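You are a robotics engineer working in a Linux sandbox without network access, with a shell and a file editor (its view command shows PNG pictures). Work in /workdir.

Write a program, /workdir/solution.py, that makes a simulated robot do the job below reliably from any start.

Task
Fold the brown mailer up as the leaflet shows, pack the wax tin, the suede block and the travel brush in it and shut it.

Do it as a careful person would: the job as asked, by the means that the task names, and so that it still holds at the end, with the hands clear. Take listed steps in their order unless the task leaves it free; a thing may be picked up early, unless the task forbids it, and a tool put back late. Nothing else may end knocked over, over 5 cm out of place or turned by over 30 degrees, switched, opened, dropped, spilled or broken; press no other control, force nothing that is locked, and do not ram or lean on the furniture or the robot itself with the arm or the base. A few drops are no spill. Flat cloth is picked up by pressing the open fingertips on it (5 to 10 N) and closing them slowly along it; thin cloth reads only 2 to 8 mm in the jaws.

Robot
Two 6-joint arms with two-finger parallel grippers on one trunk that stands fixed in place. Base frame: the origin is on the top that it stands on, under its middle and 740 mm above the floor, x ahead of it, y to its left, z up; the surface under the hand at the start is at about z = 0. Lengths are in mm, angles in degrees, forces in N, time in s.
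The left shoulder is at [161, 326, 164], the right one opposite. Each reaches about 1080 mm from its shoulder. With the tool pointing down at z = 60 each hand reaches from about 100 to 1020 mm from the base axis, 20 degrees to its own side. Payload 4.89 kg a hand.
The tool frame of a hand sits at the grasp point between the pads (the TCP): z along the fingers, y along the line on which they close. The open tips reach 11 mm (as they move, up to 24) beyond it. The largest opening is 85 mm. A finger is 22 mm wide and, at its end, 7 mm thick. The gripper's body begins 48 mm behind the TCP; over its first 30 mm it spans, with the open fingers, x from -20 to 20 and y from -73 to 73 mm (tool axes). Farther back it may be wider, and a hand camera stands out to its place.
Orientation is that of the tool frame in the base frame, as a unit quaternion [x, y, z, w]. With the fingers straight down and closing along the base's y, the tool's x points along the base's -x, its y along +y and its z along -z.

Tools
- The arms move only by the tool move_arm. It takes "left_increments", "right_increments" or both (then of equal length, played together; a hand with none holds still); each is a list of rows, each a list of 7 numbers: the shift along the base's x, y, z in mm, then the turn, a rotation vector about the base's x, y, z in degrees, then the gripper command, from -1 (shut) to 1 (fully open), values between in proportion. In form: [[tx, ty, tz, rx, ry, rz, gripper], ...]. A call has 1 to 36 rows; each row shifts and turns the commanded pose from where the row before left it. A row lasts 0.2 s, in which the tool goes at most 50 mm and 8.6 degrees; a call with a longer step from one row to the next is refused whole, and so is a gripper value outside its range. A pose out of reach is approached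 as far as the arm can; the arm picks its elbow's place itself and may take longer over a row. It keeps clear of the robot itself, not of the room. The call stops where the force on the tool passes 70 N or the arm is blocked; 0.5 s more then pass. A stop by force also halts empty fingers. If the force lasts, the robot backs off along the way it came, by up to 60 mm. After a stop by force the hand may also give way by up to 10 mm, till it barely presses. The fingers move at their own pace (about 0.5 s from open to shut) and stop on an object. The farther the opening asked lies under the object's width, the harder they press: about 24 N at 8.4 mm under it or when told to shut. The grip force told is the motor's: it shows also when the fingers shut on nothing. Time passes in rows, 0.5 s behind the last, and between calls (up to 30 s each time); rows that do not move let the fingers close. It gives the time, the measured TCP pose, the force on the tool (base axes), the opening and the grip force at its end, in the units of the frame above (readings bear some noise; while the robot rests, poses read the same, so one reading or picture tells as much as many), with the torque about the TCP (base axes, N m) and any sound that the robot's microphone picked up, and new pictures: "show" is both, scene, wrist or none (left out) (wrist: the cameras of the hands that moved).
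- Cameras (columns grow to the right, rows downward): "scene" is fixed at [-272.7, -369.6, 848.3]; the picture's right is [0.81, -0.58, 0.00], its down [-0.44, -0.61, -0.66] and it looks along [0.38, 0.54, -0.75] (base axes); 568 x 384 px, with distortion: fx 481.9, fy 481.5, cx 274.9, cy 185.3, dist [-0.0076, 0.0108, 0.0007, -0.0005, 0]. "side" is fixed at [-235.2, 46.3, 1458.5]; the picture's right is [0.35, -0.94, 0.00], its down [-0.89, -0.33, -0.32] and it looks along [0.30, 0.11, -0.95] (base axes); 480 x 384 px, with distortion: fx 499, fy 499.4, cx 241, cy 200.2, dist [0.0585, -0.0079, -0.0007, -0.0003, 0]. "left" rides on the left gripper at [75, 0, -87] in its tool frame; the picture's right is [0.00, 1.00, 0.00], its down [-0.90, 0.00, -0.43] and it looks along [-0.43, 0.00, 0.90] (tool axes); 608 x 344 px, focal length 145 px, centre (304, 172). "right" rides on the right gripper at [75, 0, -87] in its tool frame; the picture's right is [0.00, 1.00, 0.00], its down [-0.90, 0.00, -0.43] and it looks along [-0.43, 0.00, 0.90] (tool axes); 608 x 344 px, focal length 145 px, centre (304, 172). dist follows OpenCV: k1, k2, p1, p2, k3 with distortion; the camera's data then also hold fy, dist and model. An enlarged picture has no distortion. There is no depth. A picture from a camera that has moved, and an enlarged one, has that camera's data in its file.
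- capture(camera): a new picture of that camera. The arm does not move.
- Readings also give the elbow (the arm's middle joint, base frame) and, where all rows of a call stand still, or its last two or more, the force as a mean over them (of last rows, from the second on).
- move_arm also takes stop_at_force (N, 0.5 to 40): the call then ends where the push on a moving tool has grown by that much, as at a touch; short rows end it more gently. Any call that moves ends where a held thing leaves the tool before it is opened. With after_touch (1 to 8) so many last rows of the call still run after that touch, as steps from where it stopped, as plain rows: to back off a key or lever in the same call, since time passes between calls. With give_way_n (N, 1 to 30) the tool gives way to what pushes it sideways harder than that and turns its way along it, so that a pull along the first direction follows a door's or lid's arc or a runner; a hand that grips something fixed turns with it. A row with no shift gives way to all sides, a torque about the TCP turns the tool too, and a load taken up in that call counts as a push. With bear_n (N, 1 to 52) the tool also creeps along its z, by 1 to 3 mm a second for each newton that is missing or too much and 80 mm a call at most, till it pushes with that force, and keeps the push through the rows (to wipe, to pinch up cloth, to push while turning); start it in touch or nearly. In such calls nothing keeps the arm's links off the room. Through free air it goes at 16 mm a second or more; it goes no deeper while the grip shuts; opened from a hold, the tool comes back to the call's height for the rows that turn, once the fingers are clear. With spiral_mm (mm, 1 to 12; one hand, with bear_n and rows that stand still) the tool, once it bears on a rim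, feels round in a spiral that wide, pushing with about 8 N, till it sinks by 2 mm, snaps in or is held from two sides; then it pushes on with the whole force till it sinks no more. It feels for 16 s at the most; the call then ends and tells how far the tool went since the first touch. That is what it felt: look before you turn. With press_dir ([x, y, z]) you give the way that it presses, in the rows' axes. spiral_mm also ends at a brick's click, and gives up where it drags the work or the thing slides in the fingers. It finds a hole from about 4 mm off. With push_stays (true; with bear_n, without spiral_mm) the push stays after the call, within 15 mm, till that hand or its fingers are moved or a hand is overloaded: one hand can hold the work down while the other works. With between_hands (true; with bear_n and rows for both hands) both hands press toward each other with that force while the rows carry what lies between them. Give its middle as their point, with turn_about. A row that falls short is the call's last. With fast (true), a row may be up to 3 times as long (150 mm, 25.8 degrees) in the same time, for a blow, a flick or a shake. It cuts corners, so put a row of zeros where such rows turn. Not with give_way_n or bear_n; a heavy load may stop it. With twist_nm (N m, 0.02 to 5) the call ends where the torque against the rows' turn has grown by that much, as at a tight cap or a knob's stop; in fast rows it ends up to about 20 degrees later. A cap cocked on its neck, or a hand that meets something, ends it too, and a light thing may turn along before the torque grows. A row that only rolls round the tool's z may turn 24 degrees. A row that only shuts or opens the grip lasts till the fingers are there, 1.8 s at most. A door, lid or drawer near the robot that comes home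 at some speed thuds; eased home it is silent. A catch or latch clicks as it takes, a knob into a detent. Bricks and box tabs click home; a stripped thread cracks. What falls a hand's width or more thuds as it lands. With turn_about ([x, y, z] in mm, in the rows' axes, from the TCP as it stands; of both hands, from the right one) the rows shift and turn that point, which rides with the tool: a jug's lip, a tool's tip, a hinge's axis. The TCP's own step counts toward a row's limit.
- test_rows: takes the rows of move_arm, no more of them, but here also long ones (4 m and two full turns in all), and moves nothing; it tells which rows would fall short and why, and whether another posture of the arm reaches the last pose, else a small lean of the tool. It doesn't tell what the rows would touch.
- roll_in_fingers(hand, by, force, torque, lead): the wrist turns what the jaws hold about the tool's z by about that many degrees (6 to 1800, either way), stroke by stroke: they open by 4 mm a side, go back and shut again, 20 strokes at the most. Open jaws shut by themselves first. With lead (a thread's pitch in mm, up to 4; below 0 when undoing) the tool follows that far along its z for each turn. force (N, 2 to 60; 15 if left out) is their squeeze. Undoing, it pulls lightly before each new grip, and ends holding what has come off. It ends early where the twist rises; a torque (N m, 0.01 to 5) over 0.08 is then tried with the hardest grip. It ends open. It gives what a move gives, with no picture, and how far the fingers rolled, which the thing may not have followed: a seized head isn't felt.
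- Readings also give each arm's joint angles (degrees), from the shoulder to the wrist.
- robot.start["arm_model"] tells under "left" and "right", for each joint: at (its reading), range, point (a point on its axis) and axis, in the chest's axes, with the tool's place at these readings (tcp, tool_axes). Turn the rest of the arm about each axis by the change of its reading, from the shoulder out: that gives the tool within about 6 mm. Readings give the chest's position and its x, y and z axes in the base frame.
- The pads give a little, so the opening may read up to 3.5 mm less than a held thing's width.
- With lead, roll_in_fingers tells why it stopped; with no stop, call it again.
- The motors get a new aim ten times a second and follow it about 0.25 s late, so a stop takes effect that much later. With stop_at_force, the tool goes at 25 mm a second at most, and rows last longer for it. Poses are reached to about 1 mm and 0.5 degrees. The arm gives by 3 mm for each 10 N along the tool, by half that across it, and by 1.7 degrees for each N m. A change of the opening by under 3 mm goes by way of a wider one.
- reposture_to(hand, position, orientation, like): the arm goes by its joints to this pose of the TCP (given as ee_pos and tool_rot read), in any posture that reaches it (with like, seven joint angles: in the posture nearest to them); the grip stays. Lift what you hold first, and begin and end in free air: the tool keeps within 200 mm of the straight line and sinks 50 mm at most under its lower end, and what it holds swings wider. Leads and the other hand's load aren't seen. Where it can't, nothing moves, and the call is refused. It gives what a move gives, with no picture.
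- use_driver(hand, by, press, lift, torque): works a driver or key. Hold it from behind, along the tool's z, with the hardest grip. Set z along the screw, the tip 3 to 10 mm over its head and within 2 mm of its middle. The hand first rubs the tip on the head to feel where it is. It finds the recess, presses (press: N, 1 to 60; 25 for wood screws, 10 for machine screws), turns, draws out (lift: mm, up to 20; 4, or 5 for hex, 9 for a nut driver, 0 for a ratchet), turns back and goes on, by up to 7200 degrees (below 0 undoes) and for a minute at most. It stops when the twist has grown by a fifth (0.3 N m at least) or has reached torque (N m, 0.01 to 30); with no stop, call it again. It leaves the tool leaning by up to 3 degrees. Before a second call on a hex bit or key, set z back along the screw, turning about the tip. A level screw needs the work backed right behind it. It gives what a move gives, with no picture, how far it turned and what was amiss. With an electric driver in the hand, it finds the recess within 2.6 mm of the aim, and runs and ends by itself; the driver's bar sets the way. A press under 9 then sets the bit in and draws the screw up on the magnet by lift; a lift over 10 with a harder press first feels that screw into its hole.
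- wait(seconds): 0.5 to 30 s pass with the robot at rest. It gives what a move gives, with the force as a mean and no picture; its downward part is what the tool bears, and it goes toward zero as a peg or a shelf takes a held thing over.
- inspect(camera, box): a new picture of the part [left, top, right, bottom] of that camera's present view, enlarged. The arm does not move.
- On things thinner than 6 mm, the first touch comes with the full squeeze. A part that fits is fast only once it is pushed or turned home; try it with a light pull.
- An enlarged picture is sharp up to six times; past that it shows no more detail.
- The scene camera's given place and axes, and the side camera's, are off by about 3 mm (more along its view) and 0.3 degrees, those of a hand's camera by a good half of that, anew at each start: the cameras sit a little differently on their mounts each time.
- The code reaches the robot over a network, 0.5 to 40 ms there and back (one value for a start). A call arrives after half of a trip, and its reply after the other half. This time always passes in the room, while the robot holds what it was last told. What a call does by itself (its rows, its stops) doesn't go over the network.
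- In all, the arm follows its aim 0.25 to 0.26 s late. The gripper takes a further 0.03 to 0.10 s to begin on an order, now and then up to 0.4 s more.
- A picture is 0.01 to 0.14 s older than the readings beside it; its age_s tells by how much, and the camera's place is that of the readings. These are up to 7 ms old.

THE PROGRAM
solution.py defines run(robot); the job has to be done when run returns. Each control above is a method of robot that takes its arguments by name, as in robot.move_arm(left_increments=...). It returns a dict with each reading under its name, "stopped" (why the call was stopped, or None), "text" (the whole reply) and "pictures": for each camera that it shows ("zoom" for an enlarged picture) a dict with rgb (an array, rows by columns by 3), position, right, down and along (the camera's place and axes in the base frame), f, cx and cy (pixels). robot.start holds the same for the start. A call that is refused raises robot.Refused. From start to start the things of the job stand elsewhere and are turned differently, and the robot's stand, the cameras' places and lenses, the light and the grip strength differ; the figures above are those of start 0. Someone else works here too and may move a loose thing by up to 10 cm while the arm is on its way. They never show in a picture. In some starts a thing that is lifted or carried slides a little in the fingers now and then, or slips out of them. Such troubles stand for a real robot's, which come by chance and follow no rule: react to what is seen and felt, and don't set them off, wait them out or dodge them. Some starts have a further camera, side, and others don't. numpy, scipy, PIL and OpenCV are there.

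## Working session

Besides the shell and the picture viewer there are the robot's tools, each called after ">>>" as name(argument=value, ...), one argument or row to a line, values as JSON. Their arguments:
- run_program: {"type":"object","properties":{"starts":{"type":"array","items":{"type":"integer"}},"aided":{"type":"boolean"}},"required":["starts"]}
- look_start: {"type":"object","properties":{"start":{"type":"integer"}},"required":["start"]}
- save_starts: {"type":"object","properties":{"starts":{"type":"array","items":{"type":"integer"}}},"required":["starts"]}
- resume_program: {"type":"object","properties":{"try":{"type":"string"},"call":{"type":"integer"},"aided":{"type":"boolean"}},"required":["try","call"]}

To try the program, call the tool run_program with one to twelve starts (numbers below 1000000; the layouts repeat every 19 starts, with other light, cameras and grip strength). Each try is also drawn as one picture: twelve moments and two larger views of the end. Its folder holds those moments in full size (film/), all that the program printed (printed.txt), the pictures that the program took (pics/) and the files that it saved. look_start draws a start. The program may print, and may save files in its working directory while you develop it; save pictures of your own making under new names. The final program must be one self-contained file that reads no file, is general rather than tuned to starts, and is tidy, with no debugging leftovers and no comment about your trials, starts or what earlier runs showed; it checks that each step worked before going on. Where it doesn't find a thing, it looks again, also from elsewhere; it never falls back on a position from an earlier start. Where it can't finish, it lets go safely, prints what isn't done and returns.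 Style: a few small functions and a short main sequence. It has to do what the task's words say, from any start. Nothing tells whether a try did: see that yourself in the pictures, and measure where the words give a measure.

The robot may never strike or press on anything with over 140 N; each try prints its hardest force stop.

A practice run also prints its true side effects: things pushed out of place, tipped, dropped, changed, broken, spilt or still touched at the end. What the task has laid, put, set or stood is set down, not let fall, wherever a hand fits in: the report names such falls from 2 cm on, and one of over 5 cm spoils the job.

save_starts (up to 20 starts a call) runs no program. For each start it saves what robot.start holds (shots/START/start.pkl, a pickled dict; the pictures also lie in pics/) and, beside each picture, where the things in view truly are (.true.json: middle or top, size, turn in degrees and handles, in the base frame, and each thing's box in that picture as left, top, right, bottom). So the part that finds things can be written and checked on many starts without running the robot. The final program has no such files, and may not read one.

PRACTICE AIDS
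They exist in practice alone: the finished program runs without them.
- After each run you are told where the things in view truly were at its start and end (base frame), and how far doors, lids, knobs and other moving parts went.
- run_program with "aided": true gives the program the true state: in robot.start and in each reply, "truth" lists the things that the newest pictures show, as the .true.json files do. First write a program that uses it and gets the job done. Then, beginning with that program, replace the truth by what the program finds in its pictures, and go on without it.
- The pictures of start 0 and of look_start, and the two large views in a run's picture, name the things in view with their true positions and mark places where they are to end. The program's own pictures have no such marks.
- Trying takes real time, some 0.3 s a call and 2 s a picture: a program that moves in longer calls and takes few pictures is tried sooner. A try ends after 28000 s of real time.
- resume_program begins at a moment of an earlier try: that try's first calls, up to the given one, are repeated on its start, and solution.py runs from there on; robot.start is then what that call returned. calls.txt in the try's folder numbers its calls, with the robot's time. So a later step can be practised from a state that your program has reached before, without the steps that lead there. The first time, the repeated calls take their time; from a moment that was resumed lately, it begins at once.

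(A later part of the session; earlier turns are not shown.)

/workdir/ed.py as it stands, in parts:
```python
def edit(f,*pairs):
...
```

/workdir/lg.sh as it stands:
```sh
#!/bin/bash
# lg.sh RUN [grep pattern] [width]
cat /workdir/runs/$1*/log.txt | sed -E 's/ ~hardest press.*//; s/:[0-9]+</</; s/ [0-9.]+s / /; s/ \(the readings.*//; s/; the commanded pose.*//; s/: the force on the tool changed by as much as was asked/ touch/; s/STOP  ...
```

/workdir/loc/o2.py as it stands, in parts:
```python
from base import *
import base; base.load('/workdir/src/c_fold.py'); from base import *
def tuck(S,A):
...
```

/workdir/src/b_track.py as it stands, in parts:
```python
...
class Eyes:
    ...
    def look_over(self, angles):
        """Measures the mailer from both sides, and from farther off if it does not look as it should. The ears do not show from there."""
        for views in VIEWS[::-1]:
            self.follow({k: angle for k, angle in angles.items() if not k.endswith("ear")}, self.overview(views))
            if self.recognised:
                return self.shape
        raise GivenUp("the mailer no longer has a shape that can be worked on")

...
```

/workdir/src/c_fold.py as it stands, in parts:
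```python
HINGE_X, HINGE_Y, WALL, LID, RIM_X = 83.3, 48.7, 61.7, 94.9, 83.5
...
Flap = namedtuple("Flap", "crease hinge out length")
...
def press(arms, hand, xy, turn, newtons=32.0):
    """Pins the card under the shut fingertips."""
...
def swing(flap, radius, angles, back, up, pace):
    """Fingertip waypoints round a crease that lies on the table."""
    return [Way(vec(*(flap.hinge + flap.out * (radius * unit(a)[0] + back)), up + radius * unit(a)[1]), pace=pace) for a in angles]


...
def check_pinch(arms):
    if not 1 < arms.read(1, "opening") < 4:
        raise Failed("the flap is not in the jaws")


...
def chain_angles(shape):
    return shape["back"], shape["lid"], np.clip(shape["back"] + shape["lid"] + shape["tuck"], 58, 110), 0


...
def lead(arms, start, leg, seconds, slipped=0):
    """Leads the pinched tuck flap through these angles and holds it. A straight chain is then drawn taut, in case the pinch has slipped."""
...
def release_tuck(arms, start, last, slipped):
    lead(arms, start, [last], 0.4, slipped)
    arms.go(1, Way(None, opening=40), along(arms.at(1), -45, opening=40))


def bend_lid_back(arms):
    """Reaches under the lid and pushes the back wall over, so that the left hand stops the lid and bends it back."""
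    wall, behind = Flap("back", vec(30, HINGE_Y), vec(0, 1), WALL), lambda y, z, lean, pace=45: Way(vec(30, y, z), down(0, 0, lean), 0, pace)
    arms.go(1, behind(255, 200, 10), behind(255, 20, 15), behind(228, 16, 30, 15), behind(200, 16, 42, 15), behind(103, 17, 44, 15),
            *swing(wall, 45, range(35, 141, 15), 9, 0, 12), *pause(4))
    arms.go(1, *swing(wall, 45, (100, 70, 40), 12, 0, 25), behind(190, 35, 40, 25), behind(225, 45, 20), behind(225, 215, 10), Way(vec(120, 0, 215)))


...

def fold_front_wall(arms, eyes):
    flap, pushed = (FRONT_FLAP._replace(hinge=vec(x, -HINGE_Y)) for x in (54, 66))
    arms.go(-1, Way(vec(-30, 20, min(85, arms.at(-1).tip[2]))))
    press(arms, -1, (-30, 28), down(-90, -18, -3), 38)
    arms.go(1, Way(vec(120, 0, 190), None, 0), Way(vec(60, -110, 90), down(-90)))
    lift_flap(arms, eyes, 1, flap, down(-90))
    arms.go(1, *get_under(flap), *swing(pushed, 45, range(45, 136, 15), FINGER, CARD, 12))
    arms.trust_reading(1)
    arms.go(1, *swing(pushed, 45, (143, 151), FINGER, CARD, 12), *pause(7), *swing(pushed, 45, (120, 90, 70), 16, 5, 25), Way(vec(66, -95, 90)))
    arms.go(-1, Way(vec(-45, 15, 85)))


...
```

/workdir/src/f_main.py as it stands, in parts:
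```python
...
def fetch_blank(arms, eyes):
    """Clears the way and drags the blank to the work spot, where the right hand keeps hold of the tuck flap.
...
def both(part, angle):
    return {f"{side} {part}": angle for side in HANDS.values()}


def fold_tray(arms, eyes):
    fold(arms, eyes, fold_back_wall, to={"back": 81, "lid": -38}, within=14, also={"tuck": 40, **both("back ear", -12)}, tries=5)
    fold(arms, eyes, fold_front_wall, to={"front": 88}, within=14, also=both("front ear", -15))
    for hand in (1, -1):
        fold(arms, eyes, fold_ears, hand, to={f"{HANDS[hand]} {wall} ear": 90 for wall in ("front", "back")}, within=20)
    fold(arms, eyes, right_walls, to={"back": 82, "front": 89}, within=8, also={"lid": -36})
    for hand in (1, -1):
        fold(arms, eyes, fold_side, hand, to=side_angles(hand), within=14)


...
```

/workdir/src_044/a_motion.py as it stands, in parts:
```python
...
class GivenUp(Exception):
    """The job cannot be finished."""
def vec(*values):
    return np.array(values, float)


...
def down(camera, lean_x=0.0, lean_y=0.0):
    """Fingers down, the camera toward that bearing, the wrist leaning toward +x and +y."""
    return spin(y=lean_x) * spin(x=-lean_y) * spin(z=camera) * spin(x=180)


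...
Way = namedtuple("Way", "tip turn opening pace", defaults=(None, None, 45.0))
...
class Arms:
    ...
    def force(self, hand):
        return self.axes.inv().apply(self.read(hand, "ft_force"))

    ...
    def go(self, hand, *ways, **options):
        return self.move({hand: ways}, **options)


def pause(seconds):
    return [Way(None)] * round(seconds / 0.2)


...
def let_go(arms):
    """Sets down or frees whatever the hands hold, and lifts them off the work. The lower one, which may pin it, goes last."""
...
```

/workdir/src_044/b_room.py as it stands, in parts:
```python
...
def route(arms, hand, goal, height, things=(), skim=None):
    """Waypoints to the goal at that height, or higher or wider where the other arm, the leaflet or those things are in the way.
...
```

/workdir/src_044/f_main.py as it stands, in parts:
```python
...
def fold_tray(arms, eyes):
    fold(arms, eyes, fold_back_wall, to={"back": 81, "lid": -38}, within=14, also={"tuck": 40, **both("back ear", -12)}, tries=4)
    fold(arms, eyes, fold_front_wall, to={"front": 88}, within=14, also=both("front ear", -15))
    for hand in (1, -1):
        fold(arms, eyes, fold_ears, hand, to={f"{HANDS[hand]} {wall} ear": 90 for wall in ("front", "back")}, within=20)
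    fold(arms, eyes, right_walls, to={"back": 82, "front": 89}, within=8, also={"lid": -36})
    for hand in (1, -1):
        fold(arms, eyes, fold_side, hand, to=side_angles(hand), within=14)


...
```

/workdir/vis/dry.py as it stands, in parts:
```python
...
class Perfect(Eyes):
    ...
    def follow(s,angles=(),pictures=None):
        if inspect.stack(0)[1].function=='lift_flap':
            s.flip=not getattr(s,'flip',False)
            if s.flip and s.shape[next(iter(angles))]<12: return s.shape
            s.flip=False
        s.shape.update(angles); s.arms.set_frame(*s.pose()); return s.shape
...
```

>>> run_program(
  starts=[207,226,245,264,283],
  aided=true,
)

```text
start 207: the program ran to its end; ended at 172 s after 106 calls; force stops 0; side effects: none; picture: runs/049_start207/film.png
truly, at the start (base frame, mm): brown mailer middle [170.0, -51.0, 1.0], turned -98.0 degrees; wax tin middle [170.0, -331.0, 9.0], turned -122.0 degrees; brown mailer inside top [174.0, -51.0, 2.0], turned -98.0 degrees; suede block middle [19.0, 195.0, 8.0], turned 42.0 degrees; travel brush middle [317.0, -308.0, 11.0], turned 89.0 degrees; brown mailer tuck flap middle [401.0, -85.0, 1.0], turned to -0.0 degrees (shut 90.0, open 0.0); brown mailer left lid wing middle [342.0, 25.0, 1.0], turned to 0.0 degrees (shut 90.0, open 0.0); brown mailer lid middle [326.0, -74.0, 1.0], turned to -0.0 degrees (shut 90.0, open 0.0); brown mailer left back ear middle [262.0, 41.0, 1.0], turned to 0.0 degrees (shut 90.0, open 0.0); brown mailer right lid wing middle [312.0, -173.0, 1.0], turned to 0.0 degrees (shut 90.0, open 0.0); brown mailer back wall middle [249.0, -63.0, 1.0], turned to -0.0 degrees (shut 90.0, open 0.0); brown mailer right back ear middle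 [232.0, -166.0, 1.0], turned to 0.0 degrees (shut 90.0, open 0.0); brown mailer left outer wall middle [187.0, 65.0, 1.0], turned to -0.0 degrees (shut 90.0, open 0.0); brown mailer left wall top middle [192.0, 98.0, 1.0], turned to -0.0 degrees (shut 90.0, open 0.0); brown mailer left inner wall middle [197.0, 130.0, 1.0], turned to -0.0 degrees (shut 90.0, open 0.0)
truly, at the end (base frame, mm): brown mailer middle [241.0, -16.0, 1.0], turned -90.0 degrees; wax tin middle [170.0, -331.0, 9.0], turned -122.0 degrees; brown mailer inside top [245.0, -16.0, 2.0], turned -90.0 degrees; suede block middle [19.0, 195.0, 8.0], turned 42.0 degrees; travel brush middle [317.0, -308.0, 11.0], turned 89.0 degrees; brown mailer lid middle [333.0, -16.0, 96.0], turned to -34.6 degrees (shut 90.0, open 0.0); brown mailer right lid wing middle [333.0, -117.0, 97.0], turned to 0.4 degrees (shut 90.0, open 0.0); brown mailer front wall middle [162.0, -16.0, 2.0], turned to 1.2 degrees (shut 90.0, open 0.0); brown mailer back wall middle [295.0, -16.0, 32.0], turned to 80.4 degrees (shut 90.0, open 0.0); brown mailer left lid wing middle [333.0, 84.0, 97.0], turned to 0.2 degrees (shut 90.0, open 0.0); brown mailer tuck flap middle [370.0, -16.0, 158.0], turned to 35.6 degrees (shut 90.0, open 0.0); brown mailer left front ear middle [164.0, 89.0, 2.0], turned to 0.1 degrees (shut 90.0, open 0.0); brown mailer left back ear middle [298.0, 88.0, 29.0], turned to -10.0 degrees (shut 90.0, open 0.0); brown mailer left outer wall middle [241.0, 101.0, 1.0], turned to 0.0 degrees (shut 90.0, open 0.0); brown mailer right back ear middle [298.0, -120.0, 29.0], turned to -10.0 degrees (shut 90.0, open 0.0); brown mailer right front ear middle [163.0, -120.0, 2.0], turned to 0.1 degrees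 (shut 90.0, open 0.0)
truly, parts that move: brown mailer tuck flap turns from 90 (shut) to 0 (open) degrees: -0 at the start, -0 to 58.4 on the way, 35.6 at the end; brown mailer left lid wing turns from 90 (shut) to 0 (open) degrees: 0 at the start, 0 to 0.3 on the way, 0.2 at the end; brown mailer lid turns from 90 (shut) to 0 (open) degrees: -0 at the start, -72.4 to 19.1 on the way, -34.6 at the end; brown mailer left back ear turns from 90 (shut) to 0 (open) degrees: 0 at the start, -24.6 to 0.3 on the way, -10 at the end; brown mailer right lid wing turns from 90 (shut) to 0 (open) degrees: 0 at the start, 0 to 0.5 on the way, 0.4 at the end; brown mailer back wall turns from 90 (shut) to 0 (open) degrees: -0 at the start, -0.1 to 148.1 on the way, 80.4 at the end; brown mailer right back ear turns from 90 (shut) to 0 (open) degrees: 0 at the start, -24.6 to 0.4 on the way, -10 at the end; brown mailer left outer wall turns from 90 (shut) to 0 (open) degrees: -0 at the start, -0 to 0.2 on the way, 0 at the end
Not finished: exp

start 226: the program ran to its end; ended at 204 s after 116 calls; force stops 0; side effects: none; picture: runs/049_start226/film.png
truly, at the start (base frame, mm): brown mailer middle [170.0, -51.0, 1.0], turned -98.0 degrees; wax tin middle [170.0, -331.0, 9.0], turned -122.0 degrees; brown mailer inside top [174.0, -51.0, 2.0], turned -98.0 degrees; suede block middle [19.0, 195.0, 8.0], turned 42.0 degrees; travel brush middle [317.0, -308.0, 11.0], turned 89.0 degrees; brown mailer tuck flap middle [401.0, -85.0, 1.0], turned to -0.0 degrees (shut 90.0, open 0.0); brown mailer lid middle [326.0, -74.0, 1.0], turned to -0.0 degrees (shut 90.0, open 0.0); brown mailer left lid wing middle [342.0, 25.0, 1.0], turned to 0.0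 degrees (shut 90.0, open 0.0); brown mailer right lid wing middle [312.0, -173.0, 1.0], turned to 0.0 degrees (shut 90.0, open 0.0); brown mailer back wall middle [249.0, -63.0, 1.0], turned to -0.0 degrees (shut 90.0, open 0.0); brown mailer left back ear middle [262.0, 41.0, 1.0], turned to 0.0 degrees (shut 90.0, open 0.0); brown mailer right back ear middle [232.0, -166.0, 1.0], turned to 0.0 degrees (shut 90.0, open 0.0); brown mailer left outer wall middle [187.0, 65.0, 1.0], turned to -0.0 degrees (shut 90.0, open 0.0); brown mailer right outer wall middle [153.0, -167.0, 1.0], turned to -0.0 degrees (shut 90.0, open 0.0); brown mailer left wall top middle [192.0, 98.0, 1.0], turned to -0.0 degrees (shut 90.0, open 0.0)
truly, at the end (base frame, mm): brown mailer middle [240.0, -11.0, 1.0], turned -88.0 degrees; wax tin middle [419.0, -236.0, 9.0], turned 88.0 degrees; brown mailer inside top [244.0, -11.0, 2.0], turned -88.0 degrees; suede block middle [19.0, 195.0, 8.0], turned 42.0 degrees; travel brush middle [324.0, -309.0, 11.0], turned 76.0 degrees; brown mailer lid middle [331.0, -8.0, 97.0], turned to -35.4 degrees (shut 90.0, open 0.0); brown mailer right lid wing middle [335.0, -109.0, 97.0], turned to 0.4 degrees (shut 90.0, open 0.0); brown mailer back wall middle [294.0, -10.0, 32.0], turned to 81.5 degrees (shut 90.0, open 0.0); brown mailer front wall middle [161.0, -14.0, 2.0], turned to 1.3 degrees (shut 90.0, open 0.0); brown mailer left lid wing middle [327.0, 92.0, 97.0], turned to 0.2 degrees (shut 90.0, open 0.0); brown mailer tuck flap middle [369.0, -7.0, 158.0], turned to 33.2 degrees (shut 90.0, open 0.0); brown mailer left front ear middle [159.0, 90.0, 2.0], turned to 0.2 degrees (shut 90.0, open 0.0); brown mailer left back ear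 middle [294.0, 95.0, 29.0], turned to -12.4 degrees (shut 90.0, open 0.0); brown mailer left outer wall middle [236.0, 106.0, 1.0], turned to 0.0 degrees (shut 90.0, open 0.0); brown mailer right back ear middle [301.0, -113.0, 29.0], turned to -12.4 degrees (shut 90.0, open 0.0); brown mailer right front ear middle [167.0, -119.0, 2.0], turned to 0.1 degrees (shut 90.0, open 0.0)
truly, parts that move: brown mailer tuck flap turns from 90 (shut) to 0 (open) degrees: -0 at the start, -0 to 59.4 on the way, 33.2 at the end; brown mailer lid turns from 90 (shut) to 0 (open) degrees: -0 at the start, -73.5 to 28.5 on the way, -35.4 at the end; brown mailer left lid wing turns from 90 (shut) to 0 (open) degrees: 0 at the start, 0 to 0.3 on the way, 0.2 at the end; brown mailer right lid wing turns from 90 (shut) to 0 (open) degrees: 0 at the start, 0 to 0.4 on the way, 0.4 at the end; brown mailer back wall turns from 90 (shut) to 0 (open) degrees: -0 at the start, -0.1 to 149.8 on the way, 81.5 at the end; brown mailer left back ear turns from 90 (shut) to 0 (open) degrees: 0 at the start, -27.7 to 0.3 on the way, -12.4 at the end; brown mailer right back ear turns from 90 (shut) to 0 (open) degrees: 0 at the start, -27.7 to 0.4 on the way, -12.4 at the end; brown mailer left outer wall turns from 90 (shut) to 0 (open) degrees: -0 at the start, -0 to 0.2 on the way, 0 at the end
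Not finished: exp

start 245: the program ran to its end; ended at 145 s after 78 calls; force stops 0; side effects: none; picture: runs/049_start245/film.png
truly, at the start (base frame, mm): brown mailer middle [170.0, -51.0, 1.0], turned -98.0 degrees; wax tin middle [170.0, -331.0, 9.0], turned -122.0 degrees; brown mailer inside top [174.0, -51.0, 2.0], turned -98.0 degrees; suede block middle [19.0, 195.0, 8.0], turned 42.0 degrees; travel brush middle [317.0, -308.0, 11.0], turned 89.0 degrees; brown mailer tuck flap middle [401.0, -85.0, 1.0], turned to -0.0 degrees (shut 90.0, open 0.0); brown mailer left lid wing middle [342.0, 25.0, 1.0], turned to 0.0 degrees (shut 90.0, open 0.0); brown mailer lid middle [326.0, -74.0, 1.0], turned to -0.0 degrees (shut 90.0, open 0.0); brown mailer right lid wing middle [312.0, -173.0, 1.0], turned to 0.0 degrees (shut 90.0, open 0.0); brown mailer left back ear middle [262.0, 41.0, 1.0], turned to 0.0 degrees (shut 90.0, open 0.0); brown mailer back wall middle [249.0, -63.0, 1.0], turned to -0.0 degrees (shut 90.0, open 0.0); long post middle [280.0, -1195.0, 71.0], turned -90.0 degrees
truly, at the end (base frame, mm): brown mailer middle [236.0, -11.0, 1.0], turned -90.0 degrees; wax tin middle [420.0, -235.0, 9.0], turned 119.0 degrees; brown mailer inside top [240.0, -11.0, 2.0], turned -90.0 degrees; suede block middle [19.0, 195.0, 8.0], turned 42.0 degrees; travel brush middle [332.0, -309.0, 11.0], turned 66.0 degrees; brown mailer right lid wing middle [334.0, -112.0, 99.0], turned to 0.4 degrees (shut 90.0, open 0.0); brown mailer left lid wing middle [335.0, 89.0, 99.0], turned to 0.2 degrees (shut 90.0, open 0.0); brown mailer tuck flap middle [366.0, -11.0, 166.0], turned to 13.0 degrees (shut 90.0, open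 0.0); brown mailer lid middle [334.0, -11.0, 99.0], turned to -6.0 degrees (shut 90.0, open 0.0); brown mailer right back ear middle [296.0, -115.0, 28.0], turned to 0.3 degrees (shut 90.0, open 0.0); brown mailer left back ear middle [297.0, 94.0, 28.0], turned to 0.2 degrees (shut 90.0, open 0.0); brown mailer right wall top middle [236.0, -161.0, 1.0], turned to -0.0 degrees (shut 90.0, open 0.0); brown mailer left inner wall middle [237.0, 172.0, 1.0], turned to -0.0 degrees (shut 90.0, open 0.0); brown mailer left wall top middle [237.0, 140.0, 1.0], turned to -0.0 degrees (shut 90.0, open 0.0); brown mailer right outer wall middle [236.0, -128.0, 1.0], turned to 0.0 degrees (shut 90.0, open 0.0); brown mailer right inner wall middle [235.0, -193.0, 1.0], turned to -0.0 degrees (shut 90.0, open 0.0)
truly, parts that move: brown mailer tuck flap turns from 90 (shut) to 0 (open) degrees: -0 at the start, -4.5 to 58.6 on the way, 13 at the end; brown mailer left lid wing turns from 90 (shut) to 0 (open) degrees: 0 at the start, 0 to 0.3 on the way, 0.2 at the end; brown mailer lid turns from 90 (shut) to 0 (open) degrees: -0 at the start, -32.9 to 50.4 on the way, -6 at the end; brown mailer right lid wing turns from 90 (shut) to 0 (open) degrees: 0 at the start, 0 to 0.4 on the way, 0.4 at the end; brown mailer left back ear turns from 90 (shut) to 0 (open) degrees: 0 at the start, 0 to 0.2 on the way, 0.2 at the end; brown mailer back wall turns from 90 (shut) to 0 (open) degrees: -0 at the start, -0.1 to 129.2 on the way, 65.8 at the end; brown mailer right back ear turns from 90 (shut) to 0 (open) degrees: 0 at the start, 0 to 0.4 on the way, 0.3 at the end; brown mailer left inner wall turns from 90 (shut) to 0 (open) degrees: -0 at the start, -0 to -0 on the way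, -0 at the end
Not finished: exp

start 264: the program ran to its end; ended at 173 s after 104 calls; force stops 0; side effects: none; picture: runs/049_start264/film.png
truly, at the start (base frame, mm): brown mailer middle [170.0, -51.0, 1.0], turned -98.0 degrees; wax tin middle [170.0, -331.0, 9.0], turned -122.0 degrees; brown mailer inside top [174.0, -51.0, 2.0], turned -98.0 degrees; suede block middle [19.0, 195.0, 8.0], turned 42.0 degrees; travel brush middle [317.0, -308.0, 11.0], turned 89.0 degrees; brown mailer tuck flap middle [401.0, -85.0, 1.0], turned to -0.0 degrees (shut 90.0, open 0.0); brown mailer left lid wing middle [342.0, 25.0, 1.0], turned to 0.0 degrees (shut 90.0, open 0.0); brown mailer lid middle [326.0, -74.0, 1.0], turned to -0.0 degrees (shut 90.0, open 0.0); brown mailer right lid wing middle [312.0, -173.0, 1.0], turned to 0.0 degrees (shut 90.0, open 0.0); brown mailer left back ear middle [262.0, 41.0, 1.0], turned to 0.0 degrees (shut 90.0, open 0.0); brown mailer back wall middle [249.0, -63.0, 1.0], turned to -0.0 degrees (shut 90.0, open 0.0)
truly, at the end (base frame, mm): brown mailer middle [241.0, -14.0, 1.0], turned -90.0 degrees; wax tin middle [170.0, -331.0, 9.0], turned -122.0 degrees; brown mailer inside top [245.0, -14.0, 2.0], turned -90.0 degrees; suede block middle [19.0, 195.0, 8.0], turned 42.0 degrees; travel brush middle [317.0, -308.0, 11.0], turned 89.0 degrees; brown mailer lid middle [332.0, -13.0, 96.0], turned to -35.7 degrees (shut 90.0, open 0.0); brown mailer right lid wing middle [333.0, -114.0, 96.0], turned to 0.4 degrees (shut 90.0, open 0.0); brown mailer back wall middle [294.0, -14.0, 32.0], turned to 81.2 degrees (shut 90.0, open 0.0); brown mailer front wall middle [162.0, -15.0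, 2.0], turned to 1.3 degrees (shut 90.0, open 0.0); brown mailer left lid wing middle [332.0, 87.0, 96.0], turned to 0.2 degrees (shut 90.0, open 0.0); brown mailer left front ear middle [163.0, 90.0, 2.0], turned to 0.2 degrees (shut 90.0, open 0.0); brown mailer tuck flap middle [375.0, -13.0, 156.0], turned to 25.0 degrees (shut 90.0, open 0.0); brown mailer left back ear middle [298.0, 90.0, 29.0], turned to -12.3 degrees (shut 90.0, open 0.0); brown mailer left outer wall middle [240.0, 103.0, 1.0], turned to 0.0 degrees (shut 90.0, open 0.0); brown mailer right back ear middle [299.0, -118.0, 29.0], turned to -12.3 degrees (shut 90.0, open 0.0); brown mailer right front ear middle [164.0, -119.0, 2.0], turned to 0.1 degrees (shut 90.0, open 0.0)
truly, parts that move: brown mailer tuck flap turns from 90 (shut) to 0 (open) degrees: -0 at the start, -6.6 to 72.2 on the way, 25 at the end; brown mailer left lid wing turns from 90 (shut) to 0 (open) degrees: 0 at the start, 0 to 0.3 on the way, 0.2 at the end; brown mailer lid turns from 90 (shut) to 0 (open) degrees: -0 at the start, -74.5 to 56.6 on the way, -35.7 at the end; brown mailer right lid wing turns from 90 (shut) to 0 (open) degrees: 0 at the start, 0 to 0.4 on the way, 0.4 at the end; brown mailer left back ear turns from 90 (shut) to 0 (open) degrees: 0 at the start, -27.7 to 0.3 on the way, -12.3 at the end; brown mailer back wall turns from 90 (shut) to 0 (open) degrees: -0 at the start, -0.1 to 149.5 on the way, 81.2 at the end; brown mailer right back ear turns from 90 (shut) to 0 (open) degrees: 0 at the start, -27.7 to 0.4 on the way, -12.3 at the end; brown mailer left inner wall turns from 90 (shut) to 0 (open) degrees: -0 at the start, -0 to -0 on the way, -0 at the end
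Not finished: exp

start 283: the program ran to its end; ended at 209 s after 117 calls; force stops 0; side effects: none; picture: runs/049_start283/film.png
truly, at the start (base frame, mm): brown mailer middle [170.0, -51.0, 1.0], turned -98.0 degrees; wax tin middle [170.0, -331.0, 9.0], turned -122.0 degrees; brown mailer inside top [174.0, -51.0, 2.0], turned -98.0 degrees; suede block middle [19.0, 195.0, 8.0], turned 42.0 degrees; travel brush middle [317.0, -308.0, 11.0], turned 89.0 degrees; brown mailer tuck flap middle [401.0, -85.0, 1.0], turned to -0.0 degrees (shut 90.0, open 0.0); brown mailer lid middle [326.0, -74.0, 1.0], turned to -0.0 degrees (shut 90.0, open 0.0); brown mailer left lid wing middle [342.0, 25.0, 1.0], turned to 0.0 degrees (shut 90.0, open 0.0); brown mailer right lid wing middle [312.0, -173.0, 1.0], turned to 0.0 degrees (shut 90.0, open 0.0); brown mailer back wall middle [249.0, -62.0, 1.0], turned to -0.0 degrees (shut 90.0, open 0.0); brown mailer left back ear middle [262.0, 41.0, 1.0], turned to 0.0 degrees (shut 90.0, open 0.0); brown mailer right back ear middle [232.0, -166.0, 1.0], turned to 0.0 degrees (shut 90.0, open 0.0); brown mailer left outer wall middle [187.0, 65.0, 1.0], turned to -0.0 degrees (shut 90.0, open 0.0); brown mailer left wall top middle [192.0, 98.0, 1.0], turned to -0.0 degrees (shut 90.0, open 0.0); brown mailer right outer wall middle [153.0, -167.0, 1.0], turned to -0.0 degrees (shut 90.0, open 0.0); brown mailer left inner wall middle [197.0, 130.0, 1.0], turned to -0.0 degrees (shut 90.0, open 0.0)
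truly, at the end (base frame, mm): brown mailer middle [240.0, -14.0, 1.0], turned -89.0 degrees; wax tin middle [419.0, -234.0, 9.0], turned 88.0 degrees; brown mailer inside top [244.0, -14.0, 2.0], turned -89.0 degrees; suede block middle [19.0, 195.0, 8.0], turned 42.0 degrees; travel brush middle [328.0, -310.0, 11.0], turned 72.0 degrees; brown mailer lid middle [332.0, -14.0, 95.0], turned to -37.1 degrees (shut 90.0, open 0.0); brown mailer right lid wing middle [333.0, -114.0, 96.0], turned to 0.4 degrees (shut 90.0, open 0.0); brown mailer front wall middle [161.0, -15.0, 2.0], turned to 1.2 degrees (shut 90.0, open 0.0); brown mailer back wall middle [294.0, -14.0, 32.0], turned to 81.4 degrees (shut 90.0, open 0.0); brown mailer left lid wing middle [331.0, 87.0, 96.0], turned to 0.2 degrees (shut 90.0, open 0.0); brown mailer tuck flap middle [372.0, -13.0, 156.0], turned to 33.9 degrees (shut 90.0, open 0.0); brown mailer left front ear middle [162.0, 89.0, 2.0], turned to 0.2 degrees (shut 90.0, open 0.0); brown mailer left back ear middle [297.0, 90.0, 29.0], turned to -12.4 degrees (shut 90.0, open 0.0); brown mailer left outer wall middle [239.0, 103.0, 1.0], turned to 0.0 degrees (shut 90.0, open 0.0); brown mailer right back ear middle [299.0, -118.0, 29.0], turned to -12.4 degrees (shut 90.0, open 0.0); brown mailer right front ear middle [164.0, -120.0, 2.0], turned to 0.1 degrees (shut 90.0, open 0.0)
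truly, parts that move: brown mailer tuck flap turns from 90 (shut) to 0 (open) degrees: -0 at the start, -0 to 68.4 on the way, 33.9 at the end; brown mailer lid turns from 90 (shut) to 0 (open) degrees: -0 at the start, -76.5 to 35.1 on the way, -37.1 at the end; brown mailer left lid wing turns from 90 (shut) to 0 (open) degrees: 0 at the start, 0 to 0.3 on the way, 0.2 at the end; brown mailer right lid wing turns from 90 (shut) to 0 (open) degrees: 0 at the start, 0 to 0.4 on the way, 0.4 at the end; brown mailer back wall turns from 90 (shut) to 0 (open) degrees: -0 at the start, -0.1 to 150.2 on the way, 81.4 at the end; brown mailer left back ear turns from 90 (shut) to 0 (open) degrees: 0 at the start, -27.7 to 0.3 on the way, -12.4 at the end; brown mailer right back ear turns from 90 (shut) to 0 (open) degrees: 0 at the start, -27.7 to 0.4 on the way, -12.4 at the end; brown mailer left outer wall turns from 90 (shut) to 0 (open) degrees: -0 at the start, -0 to 0.2 on the way, 0 at the end
Not finished: exp
```

```bash
cd /workdir; for s in 207 226 245 264 283; do echo == $s; ./lg.sh 049_start$s 'PEEK|FAILED|STOP|look_over<fold|SEE fold' 150 | tail -n +4; done
```

```text
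== 207
86 PEEK ((45, -54, 51, 0), 6) [-0.1, 13.7, 52.2] [ 3. 23.  5.] [-4. -8. 34.]
88 PEEK ((40, -10, 75, 0), 6) [20.9, 19.1, 35.2] [1. 2. 2.] [-4. -7. 34.]
105 PEEK done [67.9, -14.1, None] [-0.  0.  1.] [-2. -4. 34.]
105 FAILED fold_back_wall<fold the lid was creased the wrong way
112 SEE look_over<fold p60 [237 -14 -90] 424/431 err[-1.4 -0.4 -0.2] back=69 lid=-17(-14) tuck=26(26)
130 SEE fold_back_wall<fold p76 [240 -16 -90] 282/295 err[-0.4 -0.5 -0.2]
143 PEEK ((107, 0, 120, 5.5), 0) [107.9, -6.7, 14.1] [ 1.  2. -4.] [-5. -0. 37.]
148 PEEK ((12, 0, 51, 2), 2) [20.7, -12.1, 41.9] [-3. -3. -0.] [-4.  0. 34.]
151 PEEK ((45, -54, 51, 0), 2) [44.9, -51.7, 58.4] [1. 2. 1.] [-4. -0. 34.]
162 PEEK ((153, -80, 90, 0), 2) [148.1, -72.4, 14.9] [1. 1. 5.] [-3. -0. 34.]
165 PEEK ((90, -40, 90, 0), 2) [88.1, -34.7, 36.9] [ 4. -0. -0.] [-3.  1. 34.]
168 SEE fold<fold_tray p92 [241 -15 -90] 247/255 err[-1.1 -0.5 -0.2] back=81(80) lid=-35(-35) tuck=43 Lbe=-12(-10) Rbe=-10(-10)
== 226
114 PEEK ((12, 0, 51, 2), 6) [-0.0, 16.6, 35.7] [ 2. 10.  2.] [-3.  1. 36.]
118 PEEK ((45, -54, 51, 0), 6) [-0.1, 14.6, 44.7] [ 3. 30.  7.] [ -4. -12.  37.]
120 PEEK ((40, -10, 75, 0), 6) [20.4, 18.5, 36.1] [-2.  2. -0.] [ -3. -10.  38.]
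137 PEEK done [66.5, -8.4, None] [ 0. -1. -0.] [-3. -8. 37.]
137 FAILED fold_back_wall<fold the lid was creased the wrong way
144 SEE look_over<fold p71 [240 -15 -90] 381/426 err[1.3 0.8 0.2] back=68 lid=-12(-8) tuck=23(22)
163 SEE fold_back_wall<fold p87 [239 -13 -90] 228/299 err[ 0.2 -0.4 -0.3]
176 PEEK ((107, 0, 120, 5.5), 0) [108.2, -2.7, 11.6] [14.  2. -5.] [-8. -0. 35.]
180 PEEK ((12, 0, 51, 2), 0) [17.0, -7.5, 41.0] [ 2. -6. -1.] [-7.  2. 33.]
183 PEEK ((45, -54, 51, 0), 0) [45.1, -52.9, 59.4] [3. 4. 1.] [-6.  1. 34.]
194 PEEK ((153, -80, 90, 0), 0) [149.8, -73.5, 14.2] [12.  1.  6.] [-7.  2. 33.]
197 PEEK ((90, -40, 90, 0), 0) [90.1, -37.8, 37.9] [-1.  0. -1.] [-7.  3. 34.]
200 SEE fold<fold_tray p102 [240 -11 -88] 206/259 err[-0.3 -0.1 -0.2] back=79(82) lid=-30(-35) tuck=32 Lbe=-9(-12) Rbe=-18(-12)
== 245
115 PEEK ((12, 0, 51, 2), 6) [-0.1, 14.0, 38.8] [-0. 14.  4.] [-2. -3. 34.]
118 PEEK ((45, -54, 51, 0), 6) [-0.1, 10.6, 52.5] [ 2. 31.  7.] [ -2. -15.  35.]
120 PEEK ((40, -10, 75, 0), 6) [6.7, 37.0, 31.5] [1. 0. 0.] [ -2. -12.  34.]
136 PEEK done [68.0, -6.3, None] [-0. -0.  0.] [-1. -8. 35.]
136 FAILED fold_back_wall<fold the lid was creased the wrong way
143 SEE look_over<fold p70 [236 -9 -90] 341/418 err[-1.7 -0.8  0.3] back=74 lid=-25(-6) tuck=20(13)
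== 264
85 PEEK ((45, -54, 51, 0), 6) [-0.1, 4.0, 72.2] [ 3. 26.  3.] [ -4. -14.  39.]
87 PEEK ((40, -10, 75, 0), 6) [1.1, 43.9, 30.3] [2. 3. 1.] [ -4. -12.  39.]
104 PEEK done [68.3, -4.4, None] [0. 0. 0.] [-1. -8. 37.]
104 FAILED fold_back_wall<fold the lid was creased the wrong way
112 SEE look_over<fold p59 [236 -16 -91] 406/419 err[ 0.7 -0.9 -0.1] back=70 lid=-10(-4) tuck=18(14)
132 SEE fold_back_wall<fold p75 [240 -15 -90] 287/304 err[ 0.9 -0.6 -0.1]
144 PEEK ((107, 0, 120, 5.5), 0) [102.8, 1.3, 11.4] [ 2.  2. -4.] [-6. -1. 37.]
149 PEEK ((12, 0, 51, 2), 0) [15.0, -3.7, 39.4] [-1. -3. -0.] [-6.  0. 35.]
152 PEEK ((45, -54, 51, 0), 0) [44.6, -52.4, 59.5] [0. 4. 0.] [-4.  0. 36.]
163 PEEK ((153, -80, 90, 0), 0) [149.5, -74.5, 15.2] [4. 1. 5.] [-5.  0. 35.]
165 PEEK ((90, -40, 90, 0), 0) [90.8, -39.7, 38.7] [4. 0. 1.] [-5. -1. 35.]
169 SEE fold<fold_tray p90 [241 -15 -90] 251/263 err[ 0.6 -0.9 -0.2] back=81(81) lid=-38(-36) tuck=39 Lbe=-12(-12) Rbe=-14(-12)
== 283
117 PEEK ((12, 0, 51, 2), 6) [-0.0, 15.1, 39.2] [-0.  6.  1.] [-3. -2. 35.]
120 PEEK ((45, -54, 51, 0), 6) [-0.0, 7.6, 68.4] [ 1. 11.  3.] [-4. -2. 34.]
122 PEEK ((40, -10, 75, 0), 6) [10.7, 32.8, 33.1] [1. 2. 1.] [-3. -2. 35.]
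139 PEEK done [68.0, -6.8, None] [ 1. -1. -0.] [-3. -2. 35.]
139 FAILED fold_back_wall<fold the lid was creased the wrong way
146 SEE look_over<fold p72 [238 -15 -90] 409/420 err[ 0.6 -0.9  0.3] back=69 lid=-11(-7) tuck=25(22)
167 SEE fold_back_wall<fold p88 [240 -14 -90] 279/282 err[-0.3 -0.3 -0.1]
180 PEEK ((107, 0, 120, 5.5), 0) [105.3, -1.1, 13.6] [ 4.  2. -4.] [-7.  1. 39.]
184 PEEK ((12, 0, 51, 2), 0) [16.7, -7.3, 41.5] [-1. -3. -1.] [-7.  2. 37.]
188 PEEK ((45, -54, 51, 0), 0) [43.7, -51.5, 59.2] [-1.  3.  1.] [-5.  0. 37.]
199 PEEK ((153, -80, 90, 0), 0) [150.2, -76.5, 16.7] [7. 1. 5.] [-6.  0. 36.]
201 PEEK ((90, -40, 90, 0), 0) [89.7, -38.4, 38.6] [4. 0. 1.] [-6. -0. 38.]
205 SEE fold<fold_tray p103 [240 -13 -89] 248/257 err[-1.  -0.7 -0. ] back=82(81) lid=-39(-37) tuck=39 Lbe=-12(-12) Rbe=-13(-12)
```

```bash
cd /workdir && PYTHONPATH=. python3 - <<'EOF'
from ed import edit
edit('c_fold.py',
(("def bend_lid_back(arms):","def fold_front_wall"),
'''def bend_lid_back(arms, eyes):
    """Reaches under the lid and pushes the back wall over, so that the left hand stops the lid and bends it back."""
    wall, behind = Flap("back", vec(30, HINGE_Y), vec(0, 1), WALL), lambda y, z, lean, pace=45: Way(vec(30, y, z), down(0, 0, lean), 0, pace)
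    arms.go(1, behind(255, 200, 10), behind(255, 20, 15), behind(228, 16, 30, 15), behind(200, 16, 42, 15), behind(103, 17, 44, 15),
            *swing(wall, 45, range(35, 141, 15), 9, 0, 12), *pause(4))
    arms.go(1, *swing(wall, 45, (100, 70, 40), 12, 0, 25), behind(190, 35, 40, 25), behind(225, 45, 20), behind(225, 215, 10), Way(vec(120, 0, 215)))
    let_go(arms)
    eyes.look_over({"back": 68, "lid": -8, "tuck": 20})


def lead_over(arms, eyes):
    """Leads the pinched tuck flap so that the back wall is creased well past square and the lid stays leaning back, and tells whether that went.
    Pushed together near the table, a chain whose back wall has been up once buckles upward; one with its lid creased forward jams."""
    up, low = [(25, 0, 65, 4), (60, 0, 85, 5), (107, 0, 120, 5.5)], [(60, 0, 80, 3), (12, 0, 51, 2)]
    pushed, over = [(30, -30, 51, 0), (37, -42, 51, 0), (45, -54, 51, 0)], [(110, -70, 75, 0), (153, -80, 90, 0)]
    turn, last, slipped = down(-90, -17, -15), chain_angles(eyes.shape), 0
    arms.go(-1, *route(arms, -1, Way(vec(0, -24, 50), turn, 0), 200))
    eyes.follow()
    press(arms, -1, (0, -24), turn, 38)
    for leg, seconds in ((up, 3), (low, 0.4), (pushed, 0.6)):
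        check_pinch(arms)
        slipped, last = lead(arms, last, leg, seconds, slipped), leg[-1]
    if arms.force(1)[1] > 8:
        release_tuck(arms, last, (40, -10, 75, 0), slipped)
        return False
    check_pinch(arms)
    lead(arms, last, over, 7, slipped)
    release_tuck(arms, over[-1], (90, -40, 90, 0), slipped)
    return True


def fold_back_wall(arms, eyes):
    for _ in range(3):
        fetch_blank(arms, eyes)
        if lead_over(arms, eyes):
            arms.go(1, Way(vec(120, 0, 190), opening=0))
            arms.go(-1, Way(vec(0, -24, 20)))
            return
        bend_lid_back(arms, eyes)
    raise GivenUp("the lid keeps bending the wrong way")


'''))
edit('f_main.py',("**both(\"back ear\", -12)}, tries=5)","**both(\"back ear\", -12)}, tries=4)"))
EOF
./b.sh; cat src/d_pack.py; python3 sm.py '044*' | cut -c1-220
```

```text
Grasp = namedtuple("Grasp", "hand way width lean")
SKIM = 16


def grasp_way(item, pose, width, lean):
    """The hand as it holds an item on the table, its jaws closing along the pose's yaw. Leaning, it grips as deep as it can."""
    height = 1.5 + FINGER * abs(unit(lean)[1]) if lean else item.size[2] - 12
    return opened(Way(vec(*pose[:2], height), spin(z=pose[2]) * down(-90, 0, lean), width - 10), 0)


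def grasps(item, pose, lean, crosswise):
    hand, round_one = (1 if pose[1] < 0 else -1), item.size[0] == item.size[1]
    return [Grasp(hand, grasp_way(item, pose + (0, 0, twist), item.size[across], lean), item.size[across], lean)
            for across in crosswise for twist in range(90 * across, 360, 30 if round_one else 180)]


def opened(way, opening):
    """The same pose of the hand with its jaws opened, which draws the fingertips back."""
    return along(way, tip_reach(opening) - tip_reach(way.opening), opening=opening)


def held_pose(item, grasp, way):
    """Where an item lies when the hand that holds it stands at that waypoint."""
    return vec(*way.tip[:2], bearing(way.turn.apply([0, 1, 0])) + 90 * (grasp.width != item.size[0]))


def grasp_room(grasp, obstacles):
    jaws, fingers = grasp.way.turn.apply([[0, grasp.width / 2 + 16, 0], [0, 0, 40]])
    tips = balls(*((grasp.way.tip + side * jaws, grasp.way.tip + side * jaws - fingers, 8) for side in (-1, 1)))
    return min(gap(tips, obstacles) + 15, gap(tips, arm_shape(grasp.hand, grasp.way)[0]) - 36,
               *(room(grasp.hand, above(grasp.way, z), obstacles) for z in (0, 70)))


def holds(arms, grasp):
    return 11 < arms.read(grasp.hand, "opening") < grasp.width + 3.5


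def pick(arms, eyes, name, grasp):
    """Looks at an item twice from just above, and lifts it if it lies still and the grasp suits it. Tells whether it is in the jaws."""
    hand, expected, obstacles = grasp.hand, eyes.items[name], eyes.obstacles(name)
    stand_by(arms, -hand)
    arms.go(hand, *route(arms, hand, arms.from_base(above(opened(grasp.way, 85), 50)), 190))
    if not eyes.relocate(name, eyes.picture(hand), expected):
        return False
    shift, turn = eyes.items[name][:2] - expected[:2], wrap(eyes.items[name][2] - expected[2], 180)
    way = grasp.way._replace(tip=grasp.way.tip + (*shift, 0), turn=spin(z=turn) * grasp.way.turn)
    if np.linalg.norm(shift) > 18 or abs(turn) > 18 or grasp_room(grasp._replace(way=way), obstacles) < min(8, grasp_room(grasp, obstacles) - 4):
        return False
    way, wide = arms.from_base(way), grasp.width + (8 if in_box(eyes, name) else 26)
    arms.go(hand, above(opened(way, wide), 28))
    again = eyes.close_look(name, eyes.picture(hand), eyes.items[name])
    if again is not None and np.linalg.norm((again - eyes.items[name])[:2]) > 10:
        eyes.items[name] = again
        return False
    arms.trust_reading(hand)
    arms.go(hand, opened(way, wide)._replace(pace=10), *pause(0.4), Way(None, opening=0), *pause(0.6), above(way, SKIM, pace=8))
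    return holds(arms, grasp)


def lower(arms, hand, goal):
    """Lowers a held item until it touches. If it lands high up, on a wall, it is tried nearer to the mailer's middle."""
    hover = arms.at(hand).tip[2]
    for nudge in (0, 8, 16):
        way = goal._replace(tip=goal.tip - vec(*nudge * unit(bearing(goal.tip)), 0))
        arms.trust_reading(hand)
        arms.go(hand, level_with(way, hover - 2))
        arms.go(hand, above(way, -7, pace=4.5), stop_at_force=4)
        if arms.at(hand).tip[2] < way.tip[2] + 28 or arms.read(hand, "opening") < 11:
            return way
        arms.go(hand, level_with(way, hover))
    raise Failed("something is in the way")


def set_down(arms, eyes, name, grasp, goal):
    """Carries the held item low over a place, sets it down there and sees where it lies."""
    hand, item = grasp.hand, ITEMS[name]
    arms.go(hand, *route(arms, hand, goal, 90, eyes.obstacles(name), goal.tip[2] + SKIM))
    goal = lower(arms, hand, goal) if holds(arms, grasp) else goal
    if not holds(arms, grasp):
        return eyes.search(name)
    free, place = arms.read(hand, "opening") + 8.5, arms.to_base(goal)
    arms.go(hand, Way(None, opening=free), *pause(0.4), above(opened(goal, free), 75, pace=25))
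    pictures = [eyes.picture(h) for h in (hand, -hand)]
    eyes.follow(pictures=pictures)
    seen = eyes.close_look(name, pictures[0], place.tip)
    eyes.items[name] = held_pose(item, grasp, place) if seen is None else seen


def transfer(arms, eyes, name, grasp, place):
    """Tries once to bring an item to a place. If the arm gets stuck, later plans shun that grasp."""
    try:
        if pick(arms, eyes, name, grasp):
            set_down(arms, eyes, name, grasp, arms.from_base(place))
    except Failed:
        eyes.shunned.append(grasp.way.turn)
        let_go(arms)
        with suppress(Failed):
            stand_by(arms, grasp.hand)


def handle(arms, eyes, name, plan):
    """Moves an item for as long as plan(eyes, name) gives a grasp and a place for it."""
    for _ in range(10):
        move = plan(eyes, name)
        if move is None:
            eyes.shunned.clear()
            return
        transfer(arms, eyes, name, *move)
    raise GivenUp(f"the {name} could not be moved")


def best_grasp(eyes, name, pose, lean, crosswise):
    """The room at the roomiest grasp with that lean, and that grasp."""
    def room_of(grasp):
        return min(grasp_room(grasp, obstacles), 45) - 100 * any((grasp.way.turn * turn.inv()).magnitude() < 0.6 for turn in eyes.shunned)

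    obstacles = eyes.obstacles(name)
    return max(((room_of(grasp), grasp) for grasp in grasps(ITEMS[name], pose, lean, crosswise)), key=lambda pair: pair[0])


def free_spots(eyes, name, hand, taken):
    """Places for an item on that hand's side and outside the taken part of the table, the handiest first."""
    table = eyes.table
    free = (table.clearance(taken) > ITEMS[name].size[0] / 2 + 8) & (table.clearance(~table.bare) > 42) & eyes.apart(name, table, 100)
    spots = [xy for xy in table.xy[::4, ::4][free[::4, ::4]] if 100 < xy[0] < 480 and hand * xy[1] < 0]
    return sorted(spots, key=lambda xy: np.linalg.norm(xy - (300, -230 * hand)) + 2 * max(0, 305 - np.linalg.norm(xy - pan_axis(hand))))[:40]


def setting_aside(eyes, name, taken):
    """A grasp of an item and a free place for it; if possible one from which it can go straight into the box."""
    def room_of(move):
        grasp, way = move
        space = grasp_room(grasp._replace(way=way), obstacles)
        return space if space < 12 else min(space, max(12, best_grasp(eyes, name, held_pose(item, grasp, way), item.lean, [item.across])[0]))

    item, obstacles = ITEMS[name], eyes.obstacles(name)
    # An item that is taken a little askew turns into line as the jaws close.
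    picks = [best_grasp(eyes, name, eyes.items[name] + (0, 0, askew), lean, {item.across, True})
             for askew in (0, -15, 15) for lean in (0, -20, 20, -32, 32, -42, 42, -50, 50)]
    picks = [grasp for space, grasp in picks if space >= min(20, max(pair[0] for pair in picks))]
    moves = [(grasp, grasp_way(item, (*xy, twist), grasp.width, grasp.lean))
             for xy in free_spots(eyes, name, picks[0].hand, taken) for grasp in picks[:3] for twist in range(0, 360, 45)]
    if not moves:
        raise GivenUp(f"there is no free place for the {name}")
    return roomiest(moves, room_of, 20)


def footprint(table, shapes, margin):
    """The part of the table that the mailer covers in these shapes, with room for the hands round it."""
    hulls = [cv2.convexHull(np.float32(np.vstack(folded(shape, CORNERS))[:, :2]))[:, 0] for shape in shapes]
    return table.clearance(table.marked(hulls)) <= margin


def clear_away(arms, eyes, taken):
    """Sets aside the items that lie on a part of the table."""
    def plan(eyes, name):
        if (taken & (eyes.table.distance(eyes.items[name]) < ITEMS[name].size[0] / 2 - 5)).any():
            return setting_aside(eyes, name, taken)

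    for name in ITEMS:
        handle(arms, eyes, name, plan)


def in_box(eyes, name):
    return (np.abs(spin(z=-eyes.pose()[2]).apply(eyes.items[name] - eyes.pose())[:2]) < (86, 52)).all()


def clear_of_flaps(eyes, name):
    """Whether an item in the box leaves room along the walls for the tuck flap and the wings."""
    x, y = placed(placed(ITEMS[name].outline, *eyes.items[name]) - eyes.pose()[:2], 0, 0, -eyes.pose()[2]).T
    return y.min() > -43 and np.abs(x).max() < 75


def place_in_box(eyes, item):
    xy = placed(np.array([item.place]), *eyes.pose())[0]
    return above(grasp_way(item, (*xy, eyes.pose()[2]), item.size[item.across], item.lean), CARD)


def packing(eyes, name):
    """The next move toward the box: straight in, or first to a place where the hand can take the item upright."""
    if in_box(eyes, name):
        return None
    item = ITEMS[name]
    space, grasp = best_grasp(eyes, name, eyes.items[name], item.lean, [item.across])
    return (grasp, place_in_box(eyes, item)) if space >= 10 else setting_aside(eyes, name, footprint(eyes.table, [eyes.shape], 30))


def repacking(eyes, name):
    """The move that takes an item up inside the box and puts it right."""
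    item, place = ITEMS[name], place_in_box(eyes, ITEMS[name])
    grasp = min(grasps(item, eyes.items[name], item.lean, [item.across]), key=lambda g: (g.way.turn * place.turn.inv()).magnitude())
    return grasp._replace(way=above(grasp.way, CARD)), place


def pack(arms, eyes):
    rise(arms, 130, *HANDS)
    for name in ITEMS:
        handle(arms, eyes, name, packing)
        for _ in range(2):
            if not clear_of_flaps(eyes, name):
                transfer(arms, eyes, name, *repacking(eyes, name))
                handle(arms, eyes, name, packing)
    look_out(arms)
    eyes.follow({k: eyes.shape[k] for k in ("back", "lid")})
044_start141 c 164:back81,lid-37 c c 206:front91,Lfe-15 244:Rfe90(95),Rbe90 279:Lfe90,Lbe90 299:front89,back82 c 342:Rw89 TABS 353:Rw88 c 396:Lw88 497:back84,lid-5 521:back84,lid-4 539:back89,lid38 560:tuck59 589:lid83 6
044_start142 c 156:back80,lid-36 c 189:front88,Lfe-13 226:Rfe90,Rbe90 260:Lfe90,Lbe90 280:front89,back82 c 320:Rw89 c 362:Lw90 486:back86,lid-13 511:back87,lid-10 530:back89,lid37 550:tuck64 580:lid87 604:lid89
044_start163 c c 201:back81,lid-39 226:front88,Lfe-11 264:Rfe90(95),Rbe90 298:Lfe90,Lbe90 318:front85,back83 c 360:Rw92 c 402:Lw88 572:back84,lid-6 595:back85,lid-5 613:back85,lid40 634:tuck60 663:lid84 683:lid90
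044_start164 c 149:back81,lid-36 c 182:front89,Lfe-13 220:front84(76),Rfe90(95) 254:Lfe90,Lbe90 274:front88,back82 c 306:FAIL[roll_side<fold_side stopped in row 26 (left hand): the force on the tool passed its limit ] 34
044_start166 c c 209:back81,lid-38 234:front88,Lfe-9 272:Rfe90,Rbe90 307:Lfe90,Lbe90 327:front86,back86 c 370:Rw92 c 411:Lw85 568:back84,lid-5 592:back86,lid-3 610:back86,lid39 631:tuck74 675:lid85 694:lid90
044_start170 c 117:back81,lid-39 c 150:front89,Lfe-12 187:Rfe90(95),Rbe90 220:Lfe90,Lbe90 240:front87,back83 c 279:Rw88 c 318:Lw98 470:back85,lid-7 494:back84,lid-5 512:back88,lid38 532:tuck64 561:lid85 580:lid90
044_start171 c 163:back80,lid-39 c 196:front89,Lfe-12 234:Rfe90,Rbe90 268:Lfe90(95),Lbe90 288:front89,back82 c 330:Rw89 c 371:Lw88 485:back84,lid-10 509:back84,lid-8 528:back89,lid37 549:tuck65 579:lid88 603:lid90
044_start172 c 143:back81,lid-34 c 176:front88,Lfe-11 187:FAIL[sweep_ear<fold_ear stopped in row 12 (left hand): the force on the tool passed its limit a] 261:front86(75),Rfe90 295:Lfe90,Lbe90 315:front87,back83 c 356:Rw
044_start173 c 140:back81,lid-38 c 173:front88,Lfe-13 211:Rfe90(96),Rbe90 245:Lfe90,Lbe90 265:front89,back81 c 307:Rw89 c 348:Lw98 380:FAIL[pick<transfer out of reach] 394:FAIL[pick<transfer out of reach] 410:FAIL[pick<t
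044_start174 c 152:back81,lid-37 c 184:front89,Lfe-13 222:Rfe90(95),Rbe90 256:Lfe90,Lbe90 276:front89,back82 c 316:Rw88 c 357:Lw89 486:back85,lid-11 509:back87,lid-10 527:back90,lid38 548:tuck61 577:lid84 596:lid90
044_start175 c 178:back82,lid-37 c 211:front89,Lfe-13 248:front84(76),Rfe90 282:Lfe90,Lbe90 302:front87,back82 c 343:Rw89 c 385:Lw98 484:back83,lid-7 507:back82,lid-2 526:back88,lid39 546:tuck62 576:lid85 596:lid90
044_start176 c 156:FAIL[check_pinch<fold_back_wall the flap is not in the jaws] 158:FAIL[spare<roomiest the arm would meet the wall] 221:back57(20),lid-29(35) 283:back54(18),lid-26(34) 348:back60(19),lid-32(38)
```

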